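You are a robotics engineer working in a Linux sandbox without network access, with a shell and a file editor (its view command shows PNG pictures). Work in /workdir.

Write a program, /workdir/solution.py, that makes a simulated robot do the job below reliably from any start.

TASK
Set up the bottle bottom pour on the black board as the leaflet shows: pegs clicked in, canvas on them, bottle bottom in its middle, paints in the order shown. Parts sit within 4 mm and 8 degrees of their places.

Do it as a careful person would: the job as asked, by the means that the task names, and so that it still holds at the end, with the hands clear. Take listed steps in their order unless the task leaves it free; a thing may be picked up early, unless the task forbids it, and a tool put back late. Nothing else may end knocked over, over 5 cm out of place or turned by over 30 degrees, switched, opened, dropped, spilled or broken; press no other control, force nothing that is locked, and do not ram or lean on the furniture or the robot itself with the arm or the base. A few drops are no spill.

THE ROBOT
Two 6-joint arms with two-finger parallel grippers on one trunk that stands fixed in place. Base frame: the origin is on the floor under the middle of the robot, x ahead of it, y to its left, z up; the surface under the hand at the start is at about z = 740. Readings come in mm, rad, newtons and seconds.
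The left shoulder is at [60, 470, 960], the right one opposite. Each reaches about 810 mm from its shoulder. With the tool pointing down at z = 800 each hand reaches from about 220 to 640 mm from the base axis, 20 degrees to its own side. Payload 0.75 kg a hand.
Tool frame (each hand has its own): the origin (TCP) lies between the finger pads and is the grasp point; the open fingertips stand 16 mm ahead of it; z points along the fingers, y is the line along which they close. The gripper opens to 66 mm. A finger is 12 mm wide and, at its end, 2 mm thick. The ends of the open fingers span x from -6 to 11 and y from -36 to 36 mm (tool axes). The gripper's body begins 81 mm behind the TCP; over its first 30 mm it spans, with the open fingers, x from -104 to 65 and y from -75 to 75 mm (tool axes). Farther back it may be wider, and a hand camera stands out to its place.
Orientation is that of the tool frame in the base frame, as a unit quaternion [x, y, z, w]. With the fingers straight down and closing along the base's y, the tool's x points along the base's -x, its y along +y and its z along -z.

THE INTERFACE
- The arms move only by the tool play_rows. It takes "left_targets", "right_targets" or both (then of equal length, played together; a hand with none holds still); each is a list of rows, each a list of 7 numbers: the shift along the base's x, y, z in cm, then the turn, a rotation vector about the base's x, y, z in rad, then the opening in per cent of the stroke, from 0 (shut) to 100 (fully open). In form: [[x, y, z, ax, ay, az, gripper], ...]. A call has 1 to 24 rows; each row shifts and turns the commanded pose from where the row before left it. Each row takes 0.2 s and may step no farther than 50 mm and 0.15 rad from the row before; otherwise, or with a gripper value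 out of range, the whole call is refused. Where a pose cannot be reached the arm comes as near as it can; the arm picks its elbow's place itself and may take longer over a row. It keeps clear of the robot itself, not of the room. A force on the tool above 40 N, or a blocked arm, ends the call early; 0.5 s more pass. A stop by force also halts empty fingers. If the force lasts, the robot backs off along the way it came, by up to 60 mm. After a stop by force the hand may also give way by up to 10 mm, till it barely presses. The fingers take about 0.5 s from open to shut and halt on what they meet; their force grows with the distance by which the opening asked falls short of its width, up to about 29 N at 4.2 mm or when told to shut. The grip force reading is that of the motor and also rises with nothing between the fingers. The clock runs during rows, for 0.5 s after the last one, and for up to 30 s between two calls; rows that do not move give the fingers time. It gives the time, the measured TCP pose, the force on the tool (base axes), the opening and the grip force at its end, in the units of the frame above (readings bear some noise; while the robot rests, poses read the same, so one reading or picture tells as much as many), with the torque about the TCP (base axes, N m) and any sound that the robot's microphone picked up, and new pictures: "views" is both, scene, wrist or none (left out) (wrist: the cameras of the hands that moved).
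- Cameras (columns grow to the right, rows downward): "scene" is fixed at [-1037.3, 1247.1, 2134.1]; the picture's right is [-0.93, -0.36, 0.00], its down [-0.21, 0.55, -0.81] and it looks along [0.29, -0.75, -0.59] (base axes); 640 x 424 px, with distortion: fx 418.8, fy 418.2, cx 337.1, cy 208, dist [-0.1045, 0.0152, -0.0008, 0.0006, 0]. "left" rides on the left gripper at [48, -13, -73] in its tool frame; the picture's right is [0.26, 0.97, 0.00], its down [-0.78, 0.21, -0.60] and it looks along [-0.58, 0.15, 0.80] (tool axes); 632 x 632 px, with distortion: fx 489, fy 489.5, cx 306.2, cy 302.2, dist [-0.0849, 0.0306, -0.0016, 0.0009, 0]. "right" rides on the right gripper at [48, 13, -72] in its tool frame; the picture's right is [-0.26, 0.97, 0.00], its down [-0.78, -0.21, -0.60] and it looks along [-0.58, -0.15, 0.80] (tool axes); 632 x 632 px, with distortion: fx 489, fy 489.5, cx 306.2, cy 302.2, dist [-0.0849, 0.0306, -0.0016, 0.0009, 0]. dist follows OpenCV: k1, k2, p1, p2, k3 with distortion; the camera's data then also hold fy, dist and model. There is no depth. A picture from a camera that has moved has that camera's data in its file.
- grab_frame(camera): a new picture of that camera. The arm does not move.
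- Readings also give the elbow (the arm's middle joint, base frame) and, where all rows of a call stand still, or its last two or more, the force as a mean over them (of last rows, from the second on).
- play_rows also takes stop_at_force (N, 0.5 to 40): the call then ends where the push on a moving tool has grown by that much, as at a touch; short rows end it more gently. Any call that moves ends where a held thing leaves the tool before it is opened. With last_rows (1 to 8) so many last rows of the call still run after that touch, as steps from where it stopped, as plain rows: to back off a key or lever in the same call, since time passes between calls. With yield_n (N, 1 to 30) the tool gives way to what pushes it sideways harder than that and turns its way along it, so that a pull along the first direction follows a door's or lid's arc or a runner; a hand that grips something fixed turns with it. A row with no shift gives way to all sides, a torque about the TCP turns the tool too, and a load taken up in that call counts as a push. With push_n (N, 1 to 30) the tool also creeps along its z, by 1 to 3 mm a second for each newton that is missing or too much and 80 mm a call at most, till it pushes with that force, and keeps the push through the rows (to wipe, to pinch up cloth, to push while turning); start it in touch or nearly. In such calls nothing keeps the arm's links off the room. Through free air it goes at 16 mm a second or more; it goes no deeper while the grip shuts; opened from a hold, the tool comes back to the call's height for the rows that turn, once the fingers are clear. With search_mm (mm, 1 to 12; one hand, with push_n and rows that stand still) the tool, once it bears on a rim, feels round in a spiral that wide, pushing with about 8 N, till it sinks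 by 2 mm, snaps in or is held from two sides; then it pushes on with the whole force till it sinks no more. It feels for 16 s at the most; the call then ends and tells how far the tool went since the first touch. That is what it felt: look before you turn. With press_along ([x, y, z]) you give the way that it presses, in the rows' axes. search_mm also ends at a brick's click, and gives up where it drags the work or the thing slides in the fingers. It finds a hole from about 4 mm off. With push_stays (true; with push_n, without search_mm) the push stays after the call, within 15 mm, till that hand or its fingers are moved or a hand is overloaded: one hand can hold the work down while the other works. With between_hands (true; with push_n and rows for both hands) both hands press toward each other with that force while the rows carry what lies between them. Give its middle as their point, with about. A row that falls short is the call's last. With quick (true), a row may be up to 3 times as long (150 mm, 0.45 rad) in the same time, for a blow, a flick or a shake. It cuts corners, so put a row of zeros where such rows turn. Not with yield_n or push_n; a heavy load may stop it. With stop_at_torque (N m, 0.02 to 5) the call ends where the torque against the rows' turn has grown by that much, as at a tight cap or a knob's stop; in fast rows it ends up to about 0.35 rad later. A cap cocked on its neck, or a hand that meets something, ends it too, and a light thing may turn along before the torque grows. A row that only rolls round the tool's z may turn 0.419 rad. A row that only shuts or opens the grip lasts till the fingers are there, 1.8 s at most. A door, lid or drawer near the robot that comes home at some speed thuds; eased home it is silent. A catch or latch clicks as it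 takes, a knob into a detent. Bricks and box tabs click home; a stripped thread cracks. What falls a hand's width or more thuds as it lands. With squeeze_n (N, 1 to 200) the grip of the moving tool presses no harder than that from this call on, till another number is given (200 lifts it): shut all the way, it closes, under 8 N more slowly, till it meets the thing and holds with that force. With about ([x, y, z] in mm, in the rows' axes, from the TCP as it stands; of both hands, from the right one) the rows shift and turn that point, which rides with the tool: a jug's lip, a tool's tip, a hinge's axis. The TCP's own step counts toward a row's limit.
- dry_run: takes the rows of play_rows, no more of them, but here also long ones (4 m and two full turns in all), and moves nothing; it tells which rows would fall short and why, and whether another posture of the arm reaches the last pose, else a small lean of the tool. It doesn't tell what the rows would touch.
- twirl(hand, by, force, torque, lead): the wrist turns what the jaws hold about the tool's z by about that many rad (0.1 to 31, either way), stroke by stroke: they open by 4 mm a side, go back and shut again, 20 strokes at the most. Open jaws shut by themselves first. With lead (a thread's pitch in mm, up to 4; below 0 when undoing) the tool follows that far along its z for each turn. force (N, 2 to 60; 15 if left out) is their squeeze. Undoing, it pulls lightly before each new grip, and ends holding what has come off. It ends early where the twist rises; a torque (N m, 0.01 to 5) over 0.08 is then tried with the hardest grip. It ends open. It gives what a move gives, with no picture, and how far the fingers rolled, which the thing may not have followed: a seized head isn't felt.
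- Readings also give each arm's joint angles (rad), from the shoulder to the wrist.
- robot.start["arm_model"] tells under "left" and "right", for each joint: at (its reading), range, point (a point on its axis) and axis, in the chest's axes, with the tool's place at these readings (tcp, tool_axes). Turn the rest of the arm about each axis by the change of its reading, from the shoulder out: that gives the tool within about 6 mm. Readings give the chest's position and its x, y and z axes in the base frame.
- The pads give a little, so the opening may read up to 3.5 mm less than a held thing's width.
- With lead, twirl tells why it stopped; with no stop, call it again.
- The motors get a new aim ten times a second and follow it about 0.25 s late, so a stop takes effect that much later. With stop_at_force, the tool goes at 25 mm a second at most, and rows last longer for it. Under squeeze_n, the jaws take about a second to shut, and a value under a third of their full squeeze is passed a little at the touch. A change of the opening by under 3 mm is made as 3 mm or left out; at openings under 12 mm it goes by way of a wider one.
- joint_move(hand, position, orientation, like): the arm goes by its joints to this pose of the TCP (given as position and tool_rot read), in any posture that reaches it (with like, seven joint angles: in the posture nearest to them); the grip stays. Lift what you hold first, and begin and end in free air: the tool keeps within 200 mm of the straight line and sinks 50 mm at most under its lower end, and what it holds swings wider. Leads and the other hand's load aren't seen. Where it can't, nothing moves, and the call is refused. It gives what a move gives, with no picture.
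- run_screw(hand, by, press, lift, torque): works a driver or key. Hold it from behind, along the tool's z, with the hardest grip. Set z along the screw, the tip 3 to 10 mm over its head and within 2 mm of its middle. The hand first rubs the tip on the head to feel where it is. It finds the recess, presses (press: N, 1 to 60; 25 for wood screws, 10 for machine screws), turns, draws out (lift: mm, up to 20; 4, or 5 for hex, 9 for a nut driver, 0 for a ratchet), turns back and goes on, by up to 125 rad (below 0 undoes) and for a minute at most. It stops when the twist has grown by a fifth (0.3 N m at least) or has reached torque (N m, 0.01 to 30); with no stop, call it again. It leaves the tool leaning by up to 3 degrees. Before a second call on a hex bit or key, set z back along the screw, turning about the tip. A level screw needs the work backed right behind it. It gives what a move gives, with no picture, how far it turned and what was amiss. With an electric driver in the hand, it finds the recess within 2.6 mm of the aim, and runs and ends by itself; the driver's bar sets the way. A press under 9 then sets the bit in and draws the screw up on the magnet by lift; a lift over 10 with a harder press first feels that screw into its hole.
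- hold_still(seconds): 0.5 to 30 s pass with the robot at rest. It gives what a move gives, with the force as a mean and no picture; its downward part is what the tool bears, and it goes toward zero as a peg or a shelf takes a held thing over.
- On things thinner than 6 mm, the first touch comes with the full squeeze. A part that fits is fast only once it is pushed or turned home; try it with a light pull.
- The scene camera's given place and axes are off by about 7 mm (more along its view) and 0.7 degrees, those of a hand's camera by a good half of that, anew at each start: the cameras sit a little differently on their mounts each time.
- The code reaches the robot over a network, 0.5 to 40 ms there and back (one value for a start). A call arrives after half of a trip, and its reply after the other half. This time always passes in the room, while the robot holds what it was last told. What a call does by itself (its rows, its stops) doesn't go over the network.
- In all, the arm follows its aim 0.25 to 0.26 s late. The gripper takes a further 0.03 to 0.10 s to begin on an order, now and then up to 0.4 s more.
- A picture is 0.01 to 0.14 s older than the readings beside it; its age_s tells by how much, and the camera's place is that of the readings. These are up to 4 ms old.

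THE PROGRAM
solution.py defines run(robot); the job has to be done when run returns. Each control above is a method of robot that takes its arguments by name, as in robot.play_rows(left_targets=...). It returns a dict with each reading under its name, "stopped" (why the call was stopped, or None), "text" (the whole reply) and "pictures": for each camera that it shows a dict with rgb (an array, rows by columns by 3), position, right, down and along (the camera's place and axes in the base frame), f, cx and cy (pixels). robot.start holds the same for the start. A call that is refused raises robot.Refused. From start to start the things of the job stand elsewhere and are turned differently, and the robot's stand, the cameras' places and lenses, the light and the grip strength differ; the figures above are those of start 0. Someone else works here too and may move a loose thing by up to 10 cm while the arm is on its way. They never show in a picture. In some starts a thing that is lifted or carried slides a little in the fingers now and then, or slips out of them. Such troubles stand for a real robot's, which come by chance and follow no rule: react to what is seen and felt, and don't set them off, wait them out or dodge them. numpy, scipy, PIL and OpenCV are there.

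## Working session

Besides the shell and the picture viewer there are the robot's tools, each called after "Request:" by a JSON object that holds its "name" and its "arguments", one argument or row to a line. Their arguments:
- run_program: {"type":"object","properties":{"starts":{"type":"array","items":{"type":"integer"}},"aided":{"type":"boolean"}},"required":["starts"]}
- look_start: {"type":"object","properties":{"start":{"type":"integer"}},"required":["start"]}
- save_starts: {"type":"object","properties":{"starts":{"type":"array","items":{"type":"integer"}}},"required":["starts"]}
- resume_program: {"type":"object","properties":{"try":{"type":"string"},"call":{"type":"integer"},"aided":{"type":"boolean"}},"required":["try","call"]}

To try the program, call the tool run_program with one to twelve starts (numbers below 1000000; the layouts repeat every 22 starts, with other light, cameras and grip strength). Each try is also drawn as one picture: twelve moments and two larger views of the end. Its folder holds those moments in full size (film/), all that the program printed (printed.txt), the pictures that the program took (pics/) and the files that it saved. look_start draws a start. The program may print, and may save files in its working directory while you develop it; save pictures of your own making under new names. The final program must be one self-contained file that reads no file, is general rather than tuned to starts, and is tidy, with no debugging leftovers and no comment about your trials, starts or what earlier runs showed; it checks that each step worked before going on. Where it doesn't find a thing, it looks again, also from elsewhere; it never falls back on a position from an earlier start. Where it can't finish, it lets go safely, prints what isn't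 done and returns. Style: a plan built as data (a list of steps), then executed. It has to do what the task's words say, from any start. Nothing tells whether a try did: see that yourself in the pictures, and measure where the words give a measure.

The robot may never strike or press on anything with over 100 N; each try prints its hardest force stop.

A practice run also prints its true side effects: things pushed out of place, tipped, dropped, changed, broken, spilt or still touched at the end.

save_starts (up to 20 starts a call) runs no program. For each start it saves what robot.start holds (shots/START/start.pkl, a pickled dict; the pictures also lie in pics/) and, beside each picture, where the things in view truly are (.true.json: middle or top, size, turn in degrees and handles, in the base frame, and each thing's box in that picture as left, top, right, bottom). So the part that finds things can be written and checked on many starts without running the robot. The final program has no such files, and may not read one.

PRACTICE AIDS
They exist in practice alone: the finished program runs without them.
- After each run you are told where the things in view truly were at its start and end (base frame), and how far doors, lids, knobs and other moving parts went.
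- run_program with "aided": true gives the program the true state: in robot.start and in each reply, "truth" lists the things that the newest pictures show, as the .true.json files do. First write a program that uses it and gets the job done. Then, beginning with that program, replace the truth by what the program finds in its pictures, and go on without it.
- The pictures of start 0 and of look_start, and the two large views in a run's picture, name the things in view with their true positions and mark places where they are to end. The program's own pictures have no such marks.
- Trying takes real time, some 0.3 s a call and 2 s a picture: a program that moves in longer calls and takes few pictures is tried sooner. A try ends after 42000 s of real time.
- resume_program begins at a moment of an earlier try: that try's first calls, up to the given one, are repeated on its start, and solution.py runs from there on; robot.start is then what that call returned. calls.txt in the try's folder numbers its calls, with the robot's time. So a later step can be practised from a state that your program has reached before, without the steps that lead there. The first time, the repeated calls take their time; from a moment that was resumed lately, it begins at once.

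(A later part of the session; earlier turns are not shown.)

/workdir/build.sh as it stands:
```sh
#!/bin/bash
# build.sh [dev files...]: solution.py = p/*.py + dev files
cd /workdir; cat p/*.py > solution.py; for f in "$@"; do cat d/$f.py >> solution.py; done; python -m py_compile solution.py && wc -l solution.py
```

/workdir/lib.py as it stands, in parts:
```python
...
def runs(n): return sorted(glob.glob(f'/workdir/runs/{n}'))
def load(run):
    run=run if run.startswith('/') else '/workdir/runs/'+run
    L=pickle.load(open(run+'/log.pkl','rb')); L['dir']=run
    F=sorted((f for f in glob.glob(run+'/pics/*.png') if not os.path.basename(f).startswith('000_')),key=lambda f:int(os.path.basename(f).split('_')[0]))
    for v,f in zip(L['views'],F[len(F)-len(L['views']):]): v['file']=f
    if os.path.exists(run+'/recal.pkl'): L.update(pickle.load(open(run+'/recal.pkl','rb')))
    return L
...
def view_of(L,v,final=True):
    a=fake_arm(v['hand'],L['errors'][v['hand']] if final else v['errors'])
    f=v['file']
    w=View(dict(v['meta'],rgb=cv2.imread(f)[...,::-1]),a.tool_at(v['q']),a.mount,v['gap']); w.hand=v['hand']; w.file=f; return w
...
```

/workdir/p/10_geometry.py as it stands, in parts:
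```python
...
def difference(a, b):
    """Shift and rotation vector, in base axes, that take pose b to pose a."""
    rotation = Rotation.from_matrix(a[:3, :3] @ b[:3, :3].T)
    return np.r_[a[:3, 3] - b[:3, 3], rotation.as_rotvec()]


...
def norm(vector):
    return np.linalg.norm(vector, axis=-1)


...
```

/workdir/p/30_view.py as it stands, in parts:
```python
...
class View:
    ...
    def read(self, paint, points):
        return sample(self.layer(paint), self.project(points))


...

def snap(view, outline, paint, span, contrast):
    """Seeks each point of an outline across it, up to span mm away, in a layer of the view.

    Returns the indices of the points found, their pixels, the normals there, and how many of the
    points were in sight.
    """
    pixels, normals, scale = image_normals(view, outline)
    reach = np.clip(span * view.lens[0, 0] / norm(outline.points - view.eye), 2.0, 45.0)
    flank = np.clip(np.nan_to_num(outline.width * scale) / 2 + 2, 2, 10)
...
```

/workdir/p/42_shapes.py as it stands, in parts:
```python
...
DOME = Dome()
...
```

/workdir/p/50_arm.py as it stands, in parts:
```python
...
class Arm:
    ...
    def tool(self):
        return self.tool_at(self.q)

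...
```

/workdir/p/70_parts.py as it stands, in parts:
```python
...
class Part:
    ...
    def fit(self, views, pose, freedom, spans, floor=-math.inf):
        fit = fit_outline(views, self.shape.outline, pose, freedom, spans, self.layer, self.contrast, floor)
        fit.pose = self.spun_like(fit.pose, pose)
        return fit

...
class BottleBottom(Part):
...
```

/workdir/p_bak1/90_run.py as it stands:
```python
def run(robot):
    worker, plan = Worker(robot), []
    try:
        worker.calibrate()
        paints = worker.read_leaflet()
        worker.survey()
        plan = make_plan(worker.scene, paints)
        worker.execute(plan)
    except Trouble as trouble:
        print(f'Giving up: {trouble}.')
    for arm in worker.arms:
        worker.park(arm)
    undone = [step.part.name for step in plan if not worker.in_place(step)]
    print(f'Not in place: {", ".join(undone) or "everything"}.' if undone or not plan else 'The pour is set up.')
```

```bash
cd /workdir && cat p/85_worker.py p/90_run.py
```

```text
# ------------------------------------------------------------------------------ handling

@dataclass
class Step:
    """A part, its place in the frame of the board and the way in which it is seated there."""
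    part: Part
    place: np.ndarray
    seat: callable
    slack: float = 0.0


class Worker(Lookout):
    """Takes parts, carries them and sets them down, and checks each of these by sight."""

    def __init__(self, robot):
        super().__init__(robot)
        self.carried = self.held = self.grip = self.way_out = None
        self.setbacks = 0

    # Taking and letting go.

    def withdraw(self):
        """Takes the hand back the way by which it came among the things."""
        if self.way_out:
            (arm, pose, opening), self.way_out = self.way_out, None
            if not self.held:
                arm.grip(opening)
            arm.glide(pose, 6)

    def take(self, part, hold):
        """Picks a part up, making sure at each stage that it still is where it was."""
        arm, grips = hold.arm, hold.grips
        self.go(arm, hold.hover)
        arm.grip(grips.opening)
        self.way_out = arm, arm.tool, grips.opening
        self.confirm(part, [arm.photograph()], hold.pose)
        for distance, tolerance in ((20, 2.0), (0, 1.3)):
            correction = part.pose @ inverse(hold.pose)
            arm.approach(shift(*hold.way * distance) @ correction @ hold.tool, tolerance)
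            self.confirm(part, [arm.photograph()], part.pose)
        grip = inverse(hold.pose) @ hold.tool
        grip = grip @ shift(*carry(inverse(part.pose @ grip), arm.tool[:3, 3]) * [1, 0, 1])
        arm.grip(0, part.squeeze)
        part.lose(part.pose)
        if not -5 < arm.gap - grips.width < 4 + 8 * (part is self.scene.canvas):
            raise Trouble(f'the fingers missed the {part.name}')
        self.keep(arm, part, grips, part.hanging(grip))
        self.way_out, self.setbacks = (arm, correction @ arm.tool_at(hold.lifted), grips.opening), 0
        self.withdraw()

    def keep(self, arm, part, grips, grip):
        self.carried, self.held, self.grip = part, (arm, part.keeping(grips, grip)), grip
        balls = part.shape.balls()
        arm.load = np.c_[carry(inverse(grip), balls[:, :3]), balls[:, 3]]

    def let_go(self):
        arm, grips = self.held
        self.carried.lose(arm.tool @ inverse(self.grip))
        self.held, arm.load = None, np.zeros((0, 4))
        arm.grip(grips.opening)

    def release(self, part, hold):
        """Opens the fingers, withdraws the hand and looks at where the part has come to rest."""
        arm, board = hold.arm, self.scene.board
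        self.let_go()
        self.way_out = arm, shift(*hold.way * HOVER) @ arm.tool, arm.opening
        self.withdraw()
        part.pose, self.board_state = hold.pose, 'known'
        try:
            views = self.look_around(hold.pose[:3, 3], 200 + part.shape.radius, 2)
        finally:
            part.lose(hold.pose)
        self.track_board(views, [part.shape.block(hold.pose)])
        self.confirm(part, views, self.scene.board @ inverse(board) @ hold.pose)

    # Carrying.

    def inspect_grip(self, part):
        """Looks at how the part lies in the hand. Returns the view."""
        arm, grips = self.held
        if arm.gap < grips.width - 8:
            self.let_go()
            raise Trouble(f'the {part.name} has slipped from the fingers')
        view = arm.photograph()
        pivot, close = shift(PAD_X, 0, FINGERTIP - 6), [view.from_tool()]
        poses = pivot @ turn(1, rad([0, -15, 15, -30, 30, -50, 50])) @ inverse(pivot) @ inverse(self.grip)
        steady = part.fit(close, poses[0], [0.6, 0.5, 0.6, 0.02, 0.015, 0.02], (2, 1.2, 1))
        slid = best_fit(part.fit(close, pose, [4, 0.7, 4, 0.03, 0.25, 0.03], (7, 5, 3, 2, 1, 1))
                        for pose in poses)
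        fit = slid if slid.score > steady.score + 0.1 else steady
        if fit.share > 0.5 and fit.hits > 12:
            self.keep(arm, part, grips, inverse(part.spun_like(fit.pose, poses[0])))
        return view

    def realign(self, part, hold):
        """Looks at the part in the hand and at the board, and corrects a hold for what has shifted."""
        board, grip = self.scene.board, self.grip
        view = self.inspect_grip(part)
        self.track_board([view], [part.shape.block(view.tool @ inverse(self.grip))])
        pose = self.scene.board @ inverse(board) @ hold.pose
        tool = pose @ self.grip @ inverse(hold.pose @ grip) @ hold.tool
        change = difference(tool, hold.tool)
        if norm(change[:3]) > 5 or norm(change[3:]) > 0.1:
            raise Trouble(f'the {part.name} has slid in the fingers')
        hold.pose, hold.tool = pose, tool

    def bring(self, part, goal, pose):
        """Carries the part in the hand over a pose, or wherever is best on the way to its goal.

        Returns the hold that sets it down there.
        """
        self.inspect_grip(part)
        arm, grips = self.held
        holds = {} if pose is None else holds_with(self.scene, arm, part, pose, grips, True)
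        hold = next(iter(holds.values()), None)
        if hold is None or hold.cost > 5:
            _, hold = plan_move(self.scene, self.arms, part, goal, self.held, regrip=self.setbacks > 2)
        self.go(arm, hold.lifted)
        self.way_out = arm, arm.tool, grips.opening
        self.realign(part, hold)
        return hold

    # The ways to seat a part.

    def set_down(self, part, hold):
        hold.arm.approach(shift(z=18) @ hold.tool, 2.0)
        self.realign(part, hold)
        hold.arm.approach(shift(z=-0.7) @ hold.tool, 1.3)

    def set_aside(self, part, hold):
        """On open ground a part is down as soon as it bears on it."""
        if hold.arm.creep(shift(z=18) @ hold.tool):
            self.realign(part, hold)
            hold.arm.creep(shift(z=-1) @ hold.tool)

    def plug_in(self, part, hold):
        """Feels for the hole with the pin of a peg, then clicks it in."""
        arm = hold.arm
        arm.sounds = ''
        for offset in [0 * Z, 0 * Z, *circle(1.5, 5), *circle(3, 8)]:
            arm.approach(shift(*offset + 15 * Z) @ hold.tool, 2.0)
            self.realign(part, hold)
            arm.approach(shift(*offset + 13.5 * Z) @ hold.tool, 1.3)
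            arm.glide(shift(*offset + 5 * Z) @ hold.tool, 3)
            reached = difference(arm.tool, hold.tool)[:3]
            if reached[2] < 9.2:
                break
        else:
            raise Trouble(f'the {part.name} does not find its hole')
        part.clicked = arm.click(shift(*reached[:2]) @ hold.tool)

    def press_home(self, part, goal):
        """Presses with the shut fingers on a peg that stands in its hole but has not clicked."""
        holds = [hold for arm in self.arms
                 for hold in holds_with(self.scene, arm, part, goal, part.thumb, True).values()]
        if not holds:
            raise Stuck(f'no hand can press the {part.name}')
        hold = min(holds, key=lambda hold: hold.cost)
        arm = hold.arm
        self.go(arm, hold.hover)
        arm.grip(0, part.squeeze)
        self.way_out = arm, arm.tool, 0
        arm.approach(shift(z=8) @ hold.tool, 1.3)
        arm.sounds = ''
        part.clicked = arm.click(hold.tool) or part.pressed
        part.pressed = True
        part.lose(goal)

    def lay_down(self, part, hold):
        """Sets the hanging edge of the canvas on the far pegs, lowers the edge that is held with a
        light grip, and slides the canvas until it is seen to lie in its place.
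        """
        arm = hold.arm
        pitch = math.asin(-hold.tool[2, 2])
        hinge = hold.pose @ shift(69.5, 0, CANVAS.bottom)
        tilted = hinge @ turn(1, pitch) @ inverse(hinge) @ hold.pose @ self.grip
        arm.approach(shift(z=10) @ tilted, 2.0)
        arm.approach(tilted, 2.0)
        arm.grip(0, 5)
        level = shift(z=3.5) @ hold.tool
        arm.approach(level, 2.0)
        for _ in range(5):
            fit = part.fit([arm.photograph()], hold.pose, [8, 8, 0.5, 0.02, 0.02, 0.1],
                           (12, 8, 5, 3, 2, 1.2, 1.2))
            error = difference(fit.pose, hold.pose)
            if fit.share < 0.6 or norm(error[:2]) < 1.2 and abs(error[5]) < rad(3):
                break
            level = on_level(hold.pose, 0) @ inverse(on_level(fit.pose, 0)) @ make_pose(
                level[:3, :3], [*arm.tool[:2, 3], level[2, 3]])
            arm.approach(level, 2.0)

    # Making room.

    def push_canvas(self, side, distance):
        """Slides the canvas along the x axis of one of its poses, with the tips of the open fingers."""
        canvas, options = self.scene.canvas, []
        tools = side @ shift(-CANVAS.radius - 15) @ pointing(0, *grid(rad([15, 30, 45]), (0, math.pi))
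                                                             ) @ shift(z=-FINGERTIP)
        ways = np.array([HOVER * Z, 0 * Z, side[:3, 0] * (distance + 11)])
        blocks = self.scene.grounds() + self.scene.things(canvas)
        for arm, tool, bend in itertools.product(self.arms, tools, (1, -1)):
            path = shift(*ways.T) @ tool
            q = arm.solve(path, bend)
            if np.isfinite(q).all() and arm.room(q, blocks, hand_balls(STROKE)).min() > 3:
                options.append((awkwardness(q).max(), arm, q, path))
        if not options:
            raise Stuck('no hand can push the canvas')
        _, arm, q, (hover, behind, beyond) = min(options, key=lambda option: option[0])
        self.go(arm, q[0])
        arm.grip(STROKE)
        self.way_out = arm, hover, STROKE
        arm.approach(behind, 2.0)
        canvas.lose(shift(distance * side[0, 0], distance * side[1, 0]) @ side)
        arm.creep(beyond)
        self.way_out = arm, shift(*HOVER * Z - 10 * side[:3, 0]) @ arm.tool, STROKE
        self.withdraw()
        self.locate(canvas)

    def uncover(self, point):
        """Slides the canvas along its stand, away from a point near which a part may lie under it."""
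        stand, pose = self.scene.stand[:3, 3], self.scene.canvas.pose
        if pose is not None and norm((pose[:3, 3] - stand)[:2]) < 30 and norm(point - stand) < 200:
            sides = pose @ turn(2, rad([0, 90, 180, 270]))
            side = sides[np.argmin(sides[:, :3, 0] @ (point - stand))]
            self.push_canvas(side, 55 - (pose[:3, 3] - stand) @ side[:3, 0])

    def clear_canvas(self):
        """Takes the bottle bottom off the canvas, if it stands there."""
        scene = self.scene
        if scene.dome.pose is not None and CANVAS.block(scene.canvas.pose).distance(scene.dome.pose[:3, 3]) < 20:
            for pose, _ in stopovers(scene, scene.dome, self.arms):
                if norm(pose[:3, 3] - scene.canvas.pose[:3, 3]) > 180:
                    return self.work_on(Step(scene.dome, inverse(scene.board) @ pose, Worker.set_aside, 40))

    # Following the plan.

    def goal(self, step):
        """The place of a part. On the canvas it is halfway to where the canvas has its middle."""
        goal, canvas = self.scene.board @ step.place, self.scene.canvas.pose
        if step.part is self.scene.dome and canvas is not None and norm((canvas - goal)[:2, 3]) < 5:
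            goal[:2, 3] += (canvas - goal)[:2, 3] / 2
        return goal

    def in_place(self, step):
        return step.part.pose is not None and step.part.seated(self.goal(step), step.slack)

    def advance(self, step):
        """Moves a part to its goal, or to a stop on the way there."""
        part, goal, pose = step.part, self.goal(step), None
        if not self.held:
            if part in self.scene.pegs and part.in_hole(goal):
                return self.press_home(part, goal)
            if part is self.scene.canvas:
                self.clear_canvas()
            source, target = plan_move(self.scene, self.arms, part, goal)
            self.take(part, source)
            pose = target.pose
        hold = self.bring(part, goal, pose)
        arrived = norm(hold.pose[:3, 3] - goal[:3, 3]) < 6
        (step.seat if arrived else Worker.set_aside)(self, part, hold)
        self.release(part, hold)

    def work_on(self, step):
        """Works on a step until it is done, or has been tried too often."""
        part, stuck = step.part, 0
        for _ in range(16):
            try:
                self.withdraw()
                if self.board_state == 'lost':
                    self.locate_board()
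                if part.pose is None and not self.held:
                    if stuck and part in self.scene.pegs:
                        self.uncover(part.whereabouts)
                    self.locate(part)
                if self.in_place(step):
                    return
                self.advance(step)
            except Trouble as trouble:
                report(trouble)
                self.setbacks += 1
                if isinstance(trouble, Stuck):
                    stuck += 1
                    self.start_afresh(part)
                if stuck > 3:
                    break
        raise Trouble(f'the {part.name} cannot be set in place')

    def start_afresh(self, part):
        """Puts down what the hand holds, on open ground if it can, and forgets where the part lies."""
        if self.held:
            arm, grips = self.held
            spots = self.scene.free_spots(part) if part.attitudes else np.zeros((0, 3))
            steps = (spots - carry(arm.tool, arm.load[:, :3]).mean(0)) * [1, 1, 0]
            above = arm.easiest(arm.solve(shift(*steps.T) @ arm.tool, np.sign(arm.q[4])), self.blocks(), 5)
            with contextlib.suppress(Trouble):
                if above is not None:
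                    self.go(arm, above)
                self.way_out = arm, arm.tool, grips.opening
                arm.creep(shift(z=TABLE - carry(arm.tool, arm.load[:, :3])[:, 2].min()) @ arm.tool)
            self.let_go()
        elif part.pose is not None:
            part.lose(part.pose)

    def review(self, plan):
        """Looks at the finished board; a part that is not seen in its place counts as lost."""
        views = self.look_around(self.scene.board[:3, 3], 360, 4)
        self.track_board(views)
        for step in plan:
            if step.part not in self.scene.pegs:
                self.confirm(step.part, views, step.part.pose)

    def execute(self, plan):
        """Takes the steps in their order, and takes up again any that has come undone."""
        for _ in range(4):
            for step in plan:
                self.work_on(step)
                step.slack = 1.2
            try:
                self.review(plan)
            except Trouble as trouble:
                report(trouble)
            if self.board_state != 'lost' and all(map(self.in_place, plan)):
                return

    def retire(self):
        """Lets go of anything still held and takes both hands clear."""
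        with contextlib.suppress(Trouble):
            if self.held:
                self.start_afresh(self.carried)
            self.withdraw()
        for arm in self.arms:
            with contextlib.suppress(Trouble):
                self.park(arm)


# ------------------------------------------------------------------------------ the job

def make_plan(scene, paints):
    return [*(Step(peg, shift(*hole + 6.5 * Z), Worker.plug_in) for peg, hole in zip(scene.pegs, HOLES)),
            Step(scene.canvas, shift(*SQUARE_MIDDLE + 33 * Z), Worker.lay_down),
            Step(scene.dome, shift(*SQUARE_MIDDLE + 54.5 * Z), Worker.set_down),
            *(Step(scene.pots[paint], shift(*socket + 13.5 * Z), Worker.set_down)
              for paint, socket in zip(paints, SOCKETS))]


def report(trouble):
    print(f'Trying again: {trouble}.')


def persist(action):
    """Gives an action three tries."""
    for _ in range(2):
        try:
            return action()
        except Trouble as trouble:
            report(trouble)
    return action()


def run(robot):
    worker, plan = Worker(robot), []
    try:
        persist(worker.calibrate)
        paints = persist(worker.read_leaflet)
        persist(worker.survey)
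        plan = make_plan(worker.scene, paints)
        worker.execute(plan)
    except Trouble as trouble:
        print(f'Giving up: {trouble}.')
    worker.retire()
    undone = [step.part.name for step in plan if not worker.in_place(step)]
    if plan and not undone:
        print('The pour is set up.')
    else:
        print(f'Not in place: {", ".join(undone) or "all parts"}.')
```

```bash
cd /workdir && cat t1.py chk.py d/log.py d/trace.py d/full.py t8.py; nproc
```

```text
from lib import *
names={'peg':'red peg','canvas':'small blank canvas','bottle':'small bottle bottom'}
def one(run):
    L=load(run); V=views_of(L,'survey')[:16]
    n=max(k for k,v in enumerate(L['views']) if v['tag']=='survey'); L2=dict(L,views=L['views'][:n+1]); T=truths(L2)
    w=Lookout.__new__(Lookout); S=w.scene=Scene(L['board']); t0=time.time(); S.trays=find_trays(V); o=run[-2:]+' trays %d'%len(S.trays)
    t=[t for t in T if 'leaflet' in t['name']][0]; S.add_leaflet(shift(*t['at'][:2],740)@turn(2,t['yw'])@shift(0,-97,0))
    for p in S.parts:
        F=p.find(S,V,MIDDLE,700); n=names.get(p.name.split()[0],p.name+' pot')
        ghosts=[f.score for f in F if S.vacant(p,f.pose[:3,3]) and min(norm(t['at']-f.pose[:3,3]) for t in T if t['name']==n)>20]
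        if ghosts: o+=' | %s ghost %.2f'%(p.name,max(ghosts))
        if not w.claim(p,F): o+=' | %s NONE'%p.name; continue
        f=min(F,key=lambda f:norm(f.pose[:2,3]-p.pose[:2,3])); t=min((t for t in T if t['name']==n),key=lambda t:norm(t['at']-p.pose[:3,3])); e=p.pose[:3,3]-t['at']; dt=np.degrees(lean(p.pose))-t['tilt']
        if norm(e[:2])>6 or abs(e[2])>2 or abs(dt)>7 or f.share<p.least_share+0.1 or ghosts: o+=' | %s %s dt %.0f share %.2f'%(p.name,e.round(1),dt,f.share)
    return o+' %.0fs'%(time.time()-t0)
R=sum([runs(a) for a in sys.argv[1:]],[]) or [r for r in surveys() if not r.endswith('33')]+runs('015_*')+runs('032_*')+runs('035_*')
for o in pmap(one,R): print(o)
"""chk.py RUNGLOB: troubles and true final errors"""
from lib import *
import collections,re
for r in runs(sys.argv[1]):
    D=open(r+'/dev.txt').read().split('\n'); L=pickle.load(open(r+'/log.pkl','rb')); T={}; pegs=[]
    for v in L['views']:
        for t in v['truth'] or []:
            T[t['name']]=t
    n=int(r.split('start')[1]); o='%s L%d calls %d views %d '%(os.path.basename(r),n%22,L['log'][-1][3],len(L['views']))
    if 'black pouring board' in T:
        B=T['black pouring board']; F=inverse(shift(*B['centre'][:2],761)@turn(2,rad(B['yaw'])))
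        G={'small blank canvas':(0,-52,32.5),'small bottle bottom':(0,-52,53.5),**{p+' paint pot':(58*(k-2),100,14) for k,p in enumerate(('navy','white','turquoise','green','yellow'))}}
        o+='err '+' '.join('%.1f'%norm(carry(F,T[k]['centre'])-g) if k in T else '?' for k,g in G.items())
    print(o,'snaps',sum('heard: snap' in d for d in D),'|',open(r+'/printed.txt').read().strip()[-150:].replace('\n',' '))
    C=collections.Counter(d[3:] for d in D if d.startswith('!!'))
    for k,c in C.items(): print('     ',c,k)
    for d in D:
        if 'heard' in d and 'snap' not in d: print('     ',d.strip()[:150])
# ---- development only: log of all calls
import pickle, time as _time, traceback, base64, io, os
np.set_printoptions(precision=1, suppress=True, linewidth=170)
_LOG = open('dev.txt', 'w')
def say(*a): print(*a, file=_LOG, flush=True)
class Spy:
    def __init__(s, robot):
        s._r = robot; s.start = robot.start; s.Refused = robot.Refused; s.log = []; s.views = []; s.tag = ''; s.n = 0; s.states = {}
    def __getattr__(s, name):
        f = getattr(s._r, name)
        def call(**k):
            s.n += 1
            try: r = f(**k)
            except s.Refused as e: say('#%d REFUSED' % s.n, name, str(e)[:200]); raise
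            s.log.append((name, k, {a: b for a, b in r.items() if a != 'pictures'}, s.n, s.tag))
            extra = [l for l in r['text'].split('\n') if l.strip() and not l.startswith(('time', 'left_', 'right_', 'chest', 'picture', 'truth')) and 'allow a turn' not in l and 'stops so far' not in l]
            if name != 'grab_frame' and (extra or r['stopped']): say('   #%d' % s.n, r['stopped'], '|'.join(extra)[:300])
            return r
        return call
    def save(s, **extra):
        pickle.dump(dict(log=s.log, views=s.views, start={a: b for a, b in s.start.items() if a != 'pictures'}, **extra), open('log.pkl', 'wb'))
def _photograph(arm):
    r = arm.robot.grab_frame(camera=arm.hand); picture = r['pictures'][arm.hand]
    arm.robot.views.append(dict(hand=arm.hand, q=arm.q.copy(), gap=arm.gap, errors=arm.errors.copy(), tag=arm.robot.tag, call=arm.robot.n, truth=r.get('truth'),
                                meta={a: b for a, b in picture.items() if a != 'rgb'}))
    v = View(picture, arm.tool, arm.mount, arm.gap); v.number = len(arm.robot.views) - 1; v.truth = r.get('truth'); return v
Arm.photograph = _photograph
def fmt(d): return '[%.1f %.1f %.1f | %.1f %.1f %.1f]' % (*d[:3], *np.degrees(d[3:]))
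def state_of(w):
    return dict(n=w.arms[0].robot.n, arms=[dict(errors=a.errors, aim=a.aim, trim=a.trim, opening=a.opening) for a in w.arms], parked=[a.hand for a in w.parked],
                board=w.scene.board, trays=w.scene.trays, stand=w.scene.stand, clicked=[p.clicked for p in w.scene.pegs], fixtures=[(b.pose, b.half) for b in w.scene.fixtures], poses=[p.pose for p in w.scene.parts], order=getattr(w, 'order', None))
def checkpoint(w, name):
    say('== checkpoint', name, 'call', w.arms[0].robot.n); pickle.dump(state_of(w), open('state_%s.pkl' % name.replace(' ', '_'), 'wb'))
def restore(w, S):
    for a, d in zip(w.arms, S['arms']): vars(a).update(d)
    w.arms[0].robot.n = S['n']; w.parked = {a for a in w.arms if a.hand in S['parked']}; w.scene = Scene(S['board']); w.scene.trays = S['trays']; w.surveyed = True
    w.scene.fixtures = [Block(*b) for b in S['fixtures']]; w.order = S['order']; w.scene.leaflet = w.scene.fixtures[0]
    w.scene.stand = S.get('stand', S['fixtures'][2][0])
    for p, c in zip(w.scene.pegs, S.get('clicked', [])): p.clicked = c
    for p, P in zip(w.scene.parts, S['poses']): p.pose = P
MOVES = []
def _rec(name):
    f = getattr(Arm, name)
    def g(a, *x, **k):
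        q0, aim0 = a.q.copy(), a.aim.copy(); r = f(a, *x, **k)
        MOVES.append(dict(kind=name, hand=a.hand, q0=q0, aim0=aim0, aims=np.array(x[0]) if x else None, aim=a.aim.copy(), q=a.q.copy(), n=a.robot.n, F=a.reply[a.hand + '_force'], t=a.reply['time'], opts=k)); return r
    setattr(Arm, name, g)
_rec('play'); _rec('swing')
def traced(cls, name, show):
    f = getattr(cls, name)
    def g(self, *a, **k):
        try: r = f(self, *a, **k)
        except Trouble:
            t = show(self, 'FAIL', *a, **k)
            if t: say(t)
            raise
        t = show(self, r, *a, **k)
        if t: say(t)
        return r
    setattr(cls, name, g)
def force(a): return np.array(a.reply[a.hand + '_force']).round()
VERBOSE = False
traced(Arm, 'glide', lambda a, r, goal, *x, **k: VERBOSE and '    #%d glide err %s F%s gap %.1f' % (a.robot.n, fmt(difference(a.tool, goal)), force(a), a.gap))
traced(Arm, 'press', lambda a, r, goal, f: '  #%d press %d %s F%s' % (a.robot.n, f, difference(a.tool, goal)[:3], force(a)))
traced(Arm, 'grip', lambda a, r, o, *x, **k: o == 0 and '  #%d shut gap %.1f' % (a.robot.n, a.gap))
traced(Arm, 'approach', lambda a, r, goal, tol: (VERBOSE or norm(difference(a.tool, goal)[:3]) > tol + 0.3) and '  #%d approach err %s' % (a.robot.n, fmt(difference(a.tool, goal))))
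LAST = []
_fit = Part.fit
def fit(*a, **k):
    r = _fit(*a, **k)
    if a[4][0] == 12: say('  v%d lying %s %d/%d' % (a[1][0].number, fmt(difference(r.pose, a[2])), r.hits, r.in_sight))
    LAST.append(r); del LAST[:-8]; return r
Part.fit = fit
def _confirmed(w, r, part, views, pose):
    for v in views: w.arms[0].robot.views[v.number]['part'] = (part.name, LAST[-1].pose)
    return '  v%d confirm %s %s %d/%d' % (views[0].number, r or '', fmt(difference(LAST[-1].pose, pose)), LAST[-1].hits, LAST[-1].in_sight)
traced(Lookout, 'confirm', _confirmed)
_inspect = Worker.inspect_grip
def inspect(w, part):
    before = inverse(w.grip); v = _inspect(w, part); f = best_fit(LAST[1:]); g = LAST[0]; say('  v%d in hand %s %d/%d (slid %d/%d) gap %.1f' % (v.number, fmt(difference(inverse(w.grip), before)), g.hits, g.in_sight, f.hits, f.in_sight, w.held[0].gap)); w.arms[0].robot.views[-1]['held'] = (part.name, inverse(w.grip)); return v
Worker.inspect_grip = inspect
_marks = fit_markings
def fit_markings(views, guess, freedom, spans, covers):
    f = _marks(views, guess, freedom, spans, covers); d = difference(f.pose, guess)
    if covers and (VERBOSE or f.in_sight >= 25 and (f.share < 0.75 or norm(d[:3]) > 1)): say('  v%d board %s %d/%d' % (views[0].number, fmt(d), f.hits, f.in_sight))
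    return f
def describe(h): return '%s g%d tilt %.0f cost %.1f' % (h.arm.hand, h.grips.width, 180 - np.degrees(lean(h.tool)), h.cost)
traced(Worker, 'locate', lambda w, r, part: part.pose is not None and '  v%d located %s lean %.0f' % (len(w.arms[0].robot.views) - 1, part.pose[:3, 3], np.degrees(lean(part.pose))))
_plan_move = plan_move
def plan_move(scene, arms, part, goal, held=None, regrip=False):
    a, b = _plan_move(scene, arms, part, goal, held, regrip); say(' plan', part.name, 'held' if held else describe(a), '->', describe(b), 'GOAL' if norm(b.pose[:3, 3] - goal[:3, 3]) < 1 else b.pose[:3, 3].round()); return a, b
def report(trouble): say('!!', trouble)
_Worker, _run = Worker, run
def wrap_tag(cls, name, tag, after=None):
    f = getattr(cls, name)
    def g(w, *a):
        w.arms[0].robot.tag = tag; t = _time.time(); r = f(w, *a)
        if after: after(w, r, *a)
        return r
    setattr(cls, name, g)
wrap_tag(Lookout, 'calibrate', 'cal'); wrap_tag(Lookout, 'read_leaflet', 'leaflet', lambda w, r: setattr(w, 'order', r))
def _ready(w, r):
    for p in w.scene.parts: say(p.name, p.pose is not None and (p.pose[:3, 3], np.degrees(lean(p.pose)).round()))
    checkpoint(w, 'ready')
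wrap_tag(Lookout, 'survey', 'survey', _ready)
DONE = set()
def _done(w, r, step):
    if step.part.name not in DONE:
        DONE.add(step.part.name); say('miss', np.round(step.part.miss(w.scene.board @ step.place), 2)); checkpoint(w, step.part.name)
wrap_tag(Worker, 'work_on', 'work', _done)
def run(robot):
    global Worker
    robot = Spy(robot); W = []; init = _Worker.__init__
    def keep(w, r):
        init(w, r); W.append(w)
        if 'STATE' in globals():
            restore(w, STATE); w.calibrate = w.survey = lambda: None; w.read_leaflet = lambda: w.order
    _Worker.__init__ = keep
    try: _run(robot)
    except Exception: say(traceback.format_exc()); print(traceback.format_exc()[-400:])
    finally:
        w = W[0]; say('END', _time.process_time()); robot.save(moves=MOVES, errors={a.hand: a.errors for a in w.arms}, board=w.scene and w.scene.board)
from lib import *
def scene_of(run,state='ready'):
    D=pickle.load(open('/workdir/runs/%s/state_%s.pkl'%(run,state),'rb')); S=Scene(D['board']); S.trays=D['trays']; S.stand=D.get('stand'); S.fixtures=[Block(*b) for b in D['fixtures']]; S.leaflet=S.fixtures[0]
    for p,P in zip(S.parts,D['poses']): p.pose=P
    return S,[fake_arm(h,a['errors']) for h,a in zip(SIDES,D['arms'])]
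if __name__=='__main__':
  for s in (53,58):
    run='035_start%d'%s; L=load(run); S,_=scene_of(run); V=views_of(L,'survey')[:16]; p=S.pots['white']
    pts=S.surface(p,MIDDLE,700,5)+21*Z; votes=cv2.GaussianBlur(vote(V,*p.paint,pts),(0,0),2)
    sp=spots(V,*p.paint,pts,30); print(np.c_[sp,clearance(sp[:,None],0,S.things())].round().astype(int).tolist())
    cv2.imwrite('v/%s.png'%'ab'[s==58],cv2.resize((votes*255).astype(np.uint8),None,fx=2.5,fy=2.5))
  cv2.imwrite('v/a.png',np.hstack([cv2.imread('v/a.png'),cv2.imread('v/b.png')]))
2
```

```bash
cd /workdir && python chk.py '035_*' 2>&1 | cut -c1-220
```

```text
035_start49 L5 calls 989 views 183 err 2.1 1.4 1.1 1.0 1.1 1.1 0.4 snaps 4 | The pour is set up.
      1 the bottle bottom is not where it was thought to be
035_start50 L6 calls 1047 views 192 err 1.1 1.1 0.9 0.7 0.9 0.3 1.5 snaps 4 | The pour is set up.
      1 there is no way to bring the canvas to its place
      1 the bottle bottom is not where it was thought to be
035_start51 L7 calls 1119 views 202 err 1.2 2.1 1.2 0.6 0.5 0.5 1.1 snaps 4 | The pour is set up.
      1 the left arm did not arrive
      1 the navy paint is not where it was thought to be
      1 the yellow paint has slid in the fingers
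035_start52 L8 calls 1146 views 213 err 1.5 1.1 0.0 1.0 1.0 2.2 2.2 snaps 4 | The pour is set up.
      1 the peg 2 is not where it was thought to be
      2 the right arm has no straight way
      3 the navy paint is not where it was thought to be
035_start53 L9 calls 1517 views 305 err 1.2 1.6 1.2 530.6 396.4 241.7 216.4 snaps 4 | Giving up: the white paint cannot be set in place. Not in place: white paint, turquoise paint, green paint, yellow paint.
      4 the canvas is not where it was thought to be
      1 the right arm did not arrive
      1 the navy paint has slipped from the fingers
      1 no hand can take the white paint
      3 the white paint is nowhere to be seen
035_start54 L10 calls 902 views 170 err 0.8 0.8 0.8 0.2 1.1 1.1 1.7 snaps 4 | The pour is set up.
      1 the peg 3 is not where it was thought to be
      1 the peg 4 is not where it was thought to be
035_start55 L11 calls 988 views 185 err 0.5 0.5 2.1 1.0 0.7 0.3 1.2 snaps 4 | The pour is set up.
      6 the bottle bottom is not where it was thought to be
035_start56 L12 calls 881 views 169 err 1.1 2.3 1.4 1.0 0.0 1.0 1.0 snaps 4 | The pour is set up.
      1 the peg 4 is not where it was thought to be
      1 the bottle bottom has slid in the fingers
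035_start57 L13 calls 908 views 167 err 1.5 1.1 1.0 1.0 1.0 1.0 1.4 snaps 4 | The pour is set up.
      1 the canvas is not where it was thought to be
      1 the bottle bottom is not where it was thought to be
035_start58 L14 calls 1422 views 280 err 2.8 1.4 1.8 516.0 219.7 286.2 313.4 snaps 4 | Giving up: the white paint cannot be set in place. Not in place: white paint, turquoise paint, green paint, yellow paint.
      3 the white paint is nowhere to be seen
      1 no hand can take the white paint
035_start59 L15 calls 910 views 170 err 0.6 1.1 0.9 1.4 1.2 0.3 0.8 snaps 4 | The pour is set up.
      1 the navy paint has slipped from the fingers
035_start60 L16 calls 1157 views 210 err 0.9 1.8 2.1 1.8 0.3 0.8 1.7 snaps 4 | The pour is set up.
      1 the left arm has no straight way
      1 the canvas has slid in the fingers
      1 the right arm did not arrive
      1 the bottle bottom has slipped from the fingers
      #775 stopped (right hand): the held thing left the tool; the commanded pose is now the measured one heard: thud|stopped (right hand): the held thing l
```

```bash
cd /workdir && ./build.sh && grep -n -B3 -A3 '^!!' runs/035_start55/dev.txt | cut -c1-150 | head -80
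```

```text
2083 solution.py
92-  v87 confirm  [0.1 -0.1 -0.0 | -0.0 0.8 0.0] 44/50
93-  v88 confirm  [0.1 0.2 -0.0 | -0.1 0.7 0.1] 34/49
94-  v89 confirm FAIL [0.2 0.0 -0.0 | -0.3 -1.2 -0.0] 27/46
95:!! the bottle bottom is not where it was thought to be
96-  v91 located [ 315.9 -166.9  761.7] lean 1
97- plan bottle bottom right g57 tilt 20 cost 0.1 -> right g57 tilt 20 cost 1.6 GOAL
98-  v92 confirm  [0.4 -0.1 -0.0 | -0.1 0.4 -0.2] 44/50
99-  v93 confirm  [-0.1 0.0 -0.0 | -0.2 1.0 0.1] 33/49
100-  v94 confirm FAIL [-0.0 0.2 -0.0 | -0.3 -1.1 0.0] 27/46
101:!! the bottle bottom is not where it was thought to be
102-  v96 located [ 316.  -167.1  761.6] lean 0
103- plan bottle bottom right g57 tilt 20 cost 0.1 -> right g57 tilt 20 cost 1.6 GOAL
104-  v97 confirm  [0.3 0.4 -0.0 | -0.0 0.7 -0.1] 44/50
105-  v98 confirm  [-0.4 0.1 -0.0 | 0.3 0.8 0.3] 35/49
106-  v99 confirm FAIL [0.2 -0.1 -0.0 | -0.1 -0.8 0.0] 27/46
107:!! the bottle bottom is not where it was thought to be
108-  v101 located [ 316.  -167.   761.6] lean 1
109- plan bottle bottom right g57 tilt 20 cost 0.1 -> right g57 tilt 20 cost 1.6 GOAL
110-  v102 confirm  [0.0 0.3 -0.0 | -0.1 0.1 0.1] 44/50
111-  v103 confirm  [0.1 -0.2 -0.0 | -0.0 1.4 0.1] 33/49
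112-  v104 confirm FAIL [0.1 0.2 -0.0 | -0.1 -1.4 -0.1] 26/46
113:!! the bottle bottom is not where it was thought to be
114-  v106 located [ 316.1 -166.9  761.6] lean 0
115- plan bottle bottom right g57 tilt 20 cost 0.1 -> right g57 tilt 20 cost 1.6 GOAL
116-  v107 confirm  [0.1 0.3 -0.0 | -0.1 0.7 -0.2] 42/50
117-  v108 confirm  [-0.2 -0.2 -0.0 | 0.5 1.1 0.3] 34/49
118-  v109 confirm FAIL [0.0 -0.0 -0.0 | -0.5 -1.4 0.0] 26/46
119:!! the bottle bottom is not where it was thought to be
120-  v111 located [ 316.2 -166.8  761.7] lean 1
121- plan bottle bottom right g57 tilt 20 cost 0.1 -> right g57 tilt 20 cost 1.6 GOAL
122-  v112 confirm  [-0.1 0.1 -0.0 | -0.3 0.7 -0.0] 42/50
123-  v113 confirm  [-0.1 -0.1 -0.0 | 0.7 1.4 0.3] 33/49
124-  v114 confirm FAIL [-0.0 0.0 -0.0 | -0.1 -1.5 0.1] 27/46
125:!! the bottle bottom is not where it was thought to be
126-  v116 located [ 316.  -166.7  761.6] lean 0
127- plan bottle bottom right g57 tilt 20 cost 0.1 -> right g57 tilt 20 cost 1.6 GOAL
128-  v117 confirm  [0.2 -0.1 -0.0 | -0.0 0.7 -0.0] 43/50
```

```bash
cd /workdir && cat lib.py show.py
```

```text
import glob,pickle,sys,json,os,time
for _f in sorted(glob.glob('/workdir/p/*.py')): exec(compile(open(_f).read(),_f,'exec'))
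np.set_printoptions(precision=2, suppress=True, linewidth=200)
def runs(n): return sorted(glob.glob(f'/workdir/runs/{n}'))
def load(run):
    run=run if run.startswith('/') else '/workdir/runs/'+run
    L=pickle.load(open(run+'/log.pkl','rb')); L['dir']=run
    F=sorted((f for f in glob.glob(run+'/pics/*.png') if not os.path.basename(f).startswith('000_')),key=lambda f:int(os.path.basename(f).split('_')[0]))
    for v,f in zip(L['views'],F[len(F)-len(L['views']):]): v['file']=f
    if os.path.exists(run+'/recal.pkl'): L.update(pickle.load(open(run+'/recal.pkl','rb')))
    return L
def fake_arm(hand,errors):
    a=Arm.__new__(Arm); a.hand=hand; a.foot=shift(*SHOULDERS[hand]); a.errors=errors; a.load=np.zeros((0,4)); a.opening=66.; return a
def view_of(L,v,final=True):
    a=fake_arm(v['hand'],L['errors'][v['hand']] if final else v['errors'])
    f=v['file']
    w=View(dict(v['meta'],rgb=cv2.imread(f)[...,::-1]),a.tool_at(v['q']),a.mount,v['gap']); w.hand=v['hand']; w.file=f; return w
def views_of(L,tag,hand=None): return [view_of(L,v) for v in L['views'] if v['tag']==tag and hand in (None,v['hand'])]
def tile(ims,cols,scale=1,out='v/a.png'):
    ims=[cv2.resize(np.ascontiguousarray(i),None,fx=scale,fy=scale,interpolation=cv2.INTER_AREA if scale<1 else cv2.INTER_CUBIC) if scale!=1 else i for i in ims]
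    h=max(i.shape[0] for i in ims); w=max(i.shape[1] for i in ims); o=np.zeros((-(-len(ims)//cols)*h,cols*w,3),np.uint8)
    for k,i in enumerate(ims):
        i=np.nan_to_num(i).clip(0,255).astype(np.uint8); i=i if i.ndim==3 else np.dstack([i]*3)
        o[k//cols*h:k//cols*h+i.shape[0],k%cols*w:k%cols*w+i.shape[1]]=i
    cv2.imwrite('/workdir/'+out,o[...,::-1])
def dots(im,px,col=(0,255,0),r=1):
    for u in px:
        if np.isfinite(u).all() and abs(u).max()<5000: cv2.circle(im,tuple(np.round(u*8).astype(int)),r*4,col,-1,cv2.LINE_AA,3)
    return im
def colour(rgb): return rgb
def truths(L):
    T={}
    for t in list(L['start'].get('truth') or [])+[t for v in L['views'] for t in (v['truth'] or [])]:
        k=(t['name'],)+tuple(t['centre'])
        if not any(o[0]==k[0] and norm(np.subtract(o[1:],k[1:]))<8 for o in T): T[k]=t
    B=[t for t in T.values() if 'black' in t['name']][0]
    A=L['board']@inverse(shift(B['centre'][0],B['centre'][1],761)@turn(2,rad(B['yaw'])))
    return [dict(t,at=carry(A,t['centre']),yw=rad(t['yaw'])+heading(A[:,0])) for t in T.values()]
def plane(view,pose,w,h,res,gridstep=None):
    x,y=np.meshgrid(np.arange(-w,w,res),np.arange(h,-h,-res)); im=np.nan_to_num(view.read(colour,carry(pose,np.stack([x,y,0*x],-1)))).clip(0,255).astype(np.uint8)
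    return gridded(im,w,h,res,gridstep) if gridstep else im
def gridded(im,w,h,res,g):
    im=np.ascontiguousarray(np.nan_to_num(im).clip(0,255).astype(np.uint8))
    for a in np.arange(-(w//g)*g,w,g):
        for b in np.arange(-(h//g)*g,h,g): cv2.circle(im,(round((a+w)/res),round((h-b)/res)),2 if a%(5*g)==0 and b%(5*g)==0 else 1,(255,0,255) if a==0 or b==0 else (0,200,0),-1)
    return im
def surveys(): return [r for r in runs('01[012]_*') if not r.endswith('start40')]
def tpose(t): return shift(*t['at'])@turn(2,t['yw'])@turn(1,rad(t['tilt']))
def pmap(f,items):
    import multiprocessing as mp
    with mp.Pool(2) as P: return P.map(f,items,1)
"""show.py RUN scale cols v1 v2 ... [crop=x0,y0,size] [plain]: views with the markings and the part drawn in"""
from lib import *
L=load(sys.argv[1]); ims=[]; crop=[a for a in sys.argv if a.startswith('crop=')]; plain='plain' in sys.argv
S=Scene(L['board'])
for k in [int(a) for a in sys.argv[4:] if a.isdigit()]:
    v=L['views'][k]; w=view_of(L,v,False); im=np.ascontiguousarray(w.rgb)
    if not plain:
        dots(im,w.project(MARKINGS.at(L['board']).points),(0,255,0))
        for key in ('held','part'):
          if key in v:
            p=[p for p in S.parts if p.name==v[key][0]][0]; P=w.tool@v[key][1] if key=='held' else v[key][1]
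            dots(im,w.project(p.shape.outline(carry(inverse(P),w.eye)).at(P).points),(255,0,255) if key=='part' else (0,255,255),2)
    if crop: x,y,s=map(int,crop[0][5:].split(',')); im=np.ascontiguousarray(im[y:y+s,x:x+s])
    cv2.putText(im,str(k),(5,25),0,0.8,(255,0,255),2); ims.append(im)
tile(ims,int(sys.argv[3]),float(sys.argv[2]))
```

```bash
cd /workdir && python show.py 035_start55 0.8 3 87 88 89 && sed -n 128,150p runs/035_start55/dev.txt | cut -c1-150; for s in 49 50 57; do grep -B4 -A2 '^!! the bottle' runs/035_start$s/dev.txt | cut -c1-150; echo; done
```

```text
  v117 confirm  [0.2 -0.1 -0.0 | -0.0 0.7 -0.0] 43/50
  v118 confirm  [-0.1 0.1 -0.0 | 0.2 1.1 0.2] 32/49
  v119 confirm  [-0.1 -0.1 -0.0 | 0.6 -1.1 0.2] 28/46
  #638 shut gap 53.9
  v120 in hand [-0.9 0.7 -0.4 | 0.2 -0.0 -0.0] 25/46 (slid 26/47) gap 53.9
  v121 in hand [-0.1 -0.0 -0.1 | -0.1 -0.1 0.1] 29/46 (slid 30/46) gap 53.9
  v122 in hand [-0.0 -0.0 -0.0 | -0.0 -0.2 0.0] 28/46 (slid 30/46) gap 53.9
  v123 confirm  [1.0 0.2 0.0 | 0.5 0.2 -0.8] 94/94
miss [1.5 0. ]
== checkpoint bottle bottom call 662
 plan navy paint right g42 tilt 18 cost 0.2 -> right g42 tilt 65 cost 0.5 [304. -48. 787.]
  v125 confirm  [0.2 0.1 -1.2 | -0.0 0.0 0.4] 43/48
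  v126 confirm  [-0.3 -0.4 -0.8 | -1.8 -0.5 0.2] 44/47
  v127 confirm  [-0.2 0.2 -1.2 | 1.4 0.3 -0.3] 46/46
  #677 shut gap 40.3
  v128 in hand [-0.1 0.1 0.2 | -0.2 1.0 0.3] 27/29 (slid 28/30) gap 40.3
  v129 in hand [-0.1 -0.1 0.4 | -0.0 0.1 0.0] 28/29 (slid 28/29) gap 40.3
  v130 in hand [0.2 -0.0 -0.1 | -0.1 0.3 0.3] 26/29 (slid 27/29) gap 40.3
  v130 board [-0.2 0.2 0.0 | 0.0 0.0 0.0] 47/72
  v131 confirm  [-0.5 -0.1 -0.8 | -1.1 -0.7 -0.0] 113/127
 plan navy paint left g47 tilt 1 cost 0.0 -> left g47 tilt 0 cost 0.0 GOAL
  v133 confirm  [-0.0 -1.2 -0.1 | -2.4 0.1 -0.0] 60/66
  v134 confirm  [-0.1 0.5 -0.1 | 1.8 0.3 0.0] 60/66
 plan bottle bottom right g57 tilt 1 cost 0.1 -> right g57 tilt 0 cost 1.3 GOAL
  v126 confirm  [0.4 0.3 -0.1 | 0.1 -0.8 0.2] 37/47
  v127 confirm  [0.1 0.1 -0.1 | 1.2 0.5 0.3] 32/44
  v128 confirm FAIL [-0.2 0.2 -0.1 | 3.3 0.2 2.0] 25/43
!! the bottle bottom is not where it was thought to be
  v130 located [ 332.2 -325.4  761.4] lean 0
 plan bottle bottom right g57 tilt 0 cost 0.1 -> right g57 tilt 0 cost 1.3 GOAL

miss [1. 0.]
== checkpoint canvas call 596
 plan bottle bottom right g57 tilt 18 cost 0.2 -> right g57 tilt 30 cost 1.7 GOAL
  v110 confirm FAIL [0.0 0.0 0.0 | 0.0 0.0 0.0] 0/51
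!! the bottle bottom is not where it was thought to be
  v115 located [ 538.6 -464.1  752.9] lean 1
 plan bottle bottom right g57 tilt 30 cost 0.2 -> right g57 tilt 30 cost 1.7 GOAL

 plan bottle bottom right g57 tilt 0 cost 0.1 -> right g57 tilt 0 cost 1.3 GOAL
  v110 confirm  [0.7 0.1 -0.0 | -0.3 -0.7 -0.0] 36/46
  v111 confirm  [-0.1 -0.1 -0.1 | 0.6 0.7 0.5] 28/44
  v112 confirm FAIL [0.7 0.3 0.1 | 0.7 -0.7 0.5] 24/41
!! the bottle bottom is not where it was thought to be
  v114 located [ 306.3 -326.4  761.2] lean 0
 plan bottle bottom right g57 tilt 0 cost 0.1 -> right g57 tilt 0 cost 1.3 GOAL
```

View /workdir/v/a.png

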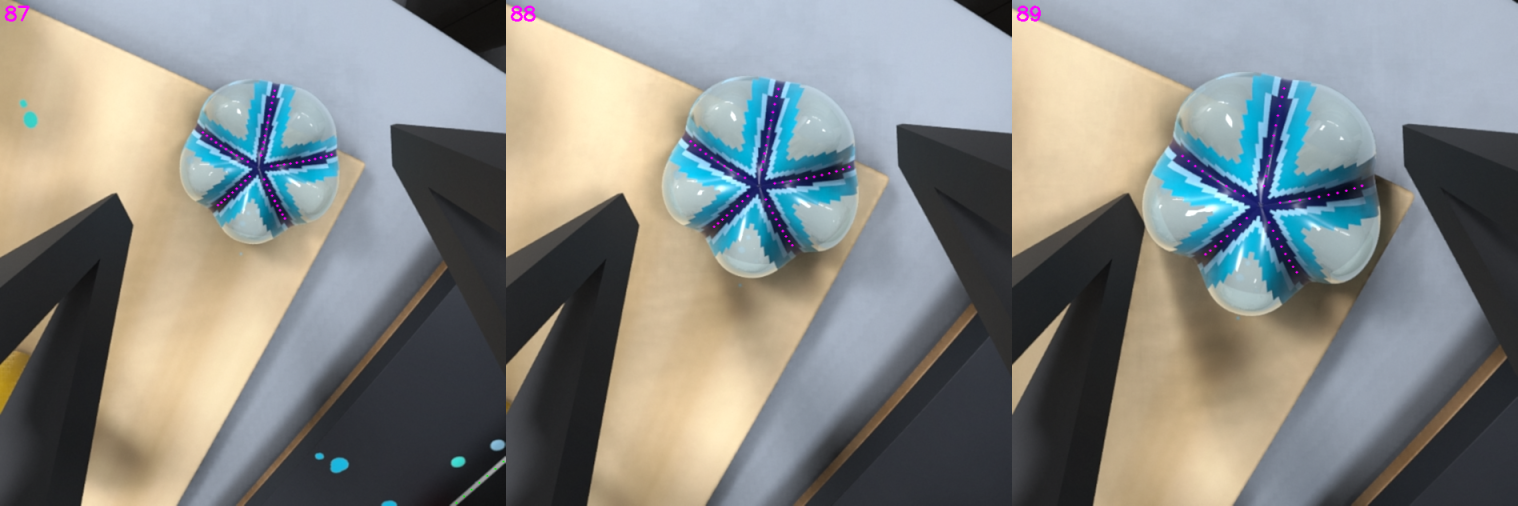

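```bash
cd /workdir && cat > t10.py <<'EOF'
from lib import *
import inspect
V=[]
for r in runs('035_*')+runs('032_*'):
    L=load(r)
    for k,v in enumerate(L['views']):
        if 'part' in v and v['part'][0]=='bottle bottom': V.append((r[-2:],k,view_of(L,v,False),v['part'][1]))
        if 'held' in v and v['held'][0]=='bottle bottom': w=view_of(L,v,False); V.append((r[-2:],k,w,w.tool@v['held'][1]))
print(len(V))
p=BottleBottom('b'); src=open('p/30_view.py').read()
i=src.index('def snap'); j=src.index('@dataclass\nclass Fit')
for cap in (10,16):
  exec(src[i:j].replace('2, 10)','2, %d)'%cap))
  for width in (2.5,3.2,4,5):
    DOME.star.width[:]=width; S=[];D=[];E=[]
    for r,k,w,P in V:
        f=p.fit([w],P,[4,4,0.7,0.1,0.1,0.15],(5,3,2,1.2,1.2)); S.append(f.share); D.append(norm(w.eye-P[:3,3])); E.append(norm(difference(f.pose,P)[:3]))
    S,D,E=map(np.array,(S,D,E)); ok=S>0.3
    print(cap,width,'near',np.percentile(S[ok&(D<110)],[0,10,50]),'mid',np.percentile(S[ok&(D>110)&(D<170)],[0,10,50]),'far',np.percentile(S[ok&(D>170)],[0,10,50]),'shift',np.percentile(E,[50,90,100]))
EOF
python t10.py
```

```text
151
10 2.5 near [0.44 0.56 0.64] mid [0.69 0.74 0.86] far [0.94 0.98 1.  ] shift [0.08 0.26 0.5 ]
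10 3.2 near [0.72 0.75 0.87] mid [0.96 0.99 1.  ] far [0.94 0.98 1.  ] shift [0.13 0.33 0.54]
10 4 near [0.72 0.76 0.87] mid [0.98 0.99 1.  ] far [0.96 0.98 1.  ] shift [0.14 0.34 0.59]
10 5 near [0.72 0.76 0.87] mid [0.96 0.98 1.  ] far [0.96 0.98 1.  ] shift [0.15 0.33 2.85]
16 2.5 near [0.44 0.56 0.64] mid [0.69 0.74 0.86] far [0.94 0.98 1.  ] shift [0.08 0.26 0.5 ]
16 3.2 near [0.72 0.75 0.87] mid [0.96 0.99 1.  ] far [0.94 0.98 1.  ] shift [0.13 0.33 0.54]
16 4 near [0.72 0.76 0.87] mid [0.98 0.99 1.  ] far [0.96 0.98 1.  ] shift [0.14 0.34 0.59]
16 5 near [0.72 0.76 0.87] mid [0.96 0.98 1.  ] far [0.96 0.98 1.  ] shift [0.15 0.33 2.85]
```

```bash
cd /workdir && grep -B5 -A3 '^!! the canvas' runs/035_start53/dev.txt | cut -c1-150 | head -70
```

```text
  v118 lying [-3.5 -2.9 0.0 | -0.4 0.0 -3.2] 65/67
  v119 lying [-3.5 -2.8 -0.1 | -0.3 0.1 -3.5] 59/66
  v120 confirm  [-3.0 -2.6 -0.1 | -0.3 -0.4 -3.7] 232/243
 plan canvas left g17 tilt 64 cost 2.2 -> left g17 tilt 64 cost 2.1 GOAL
  v122 confirm FAIL [-5.0 -3.9 -0.5 | -0.3 0.6 -0.6] 85/86
!! the canvas is not where it was thought to be
  v124 located [395.4  -4.7 793.8] lean 0
 plan canvas left g17 tilt 64 cost 2.3 -> left g17 tilt 64 cost 2.1 GOAL
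  v125 confirm FAIL [-5.1 -4.1 -0.5 | -0.3 0.4 -0.5] 84/85
!! the canvas is not where it was thought to be
  v127 located [395.4  -4.7 794.2] lean 0
 plan canvas left g17 tilt 64 cost 2.2 -> left g17 tilt 64 cost 2.1 GOAL
  v128 confirm FAIL [-5.3 -4.1 -0.7 | -0.3 0.4 -0.2] 85/86
!! the canvas is not where it was thought to be
  v130 located [395.1  -4.8 793.9] lean 0
 plan canvas left g17 tilt 64 cost 2.2 -> left g17 tilt 64 cost 2.1 GOAL
  v131 confirm FAIL [-5.2 -4.2 -0.5 | -0.3 0.4 -0.3] 83/84
!! the canvas is not where it was thought to be
  v133 located [395.3  -4.8 794.5] lean 0
 plan canvas left g17 tilt 64 cost 2.2 -> left g17 tilt 64 cost 2.1 GOAL
  v134 confirm  [2.3 -1.9 -1.2 | -0.3 0.4 -0.6] 66/66
```

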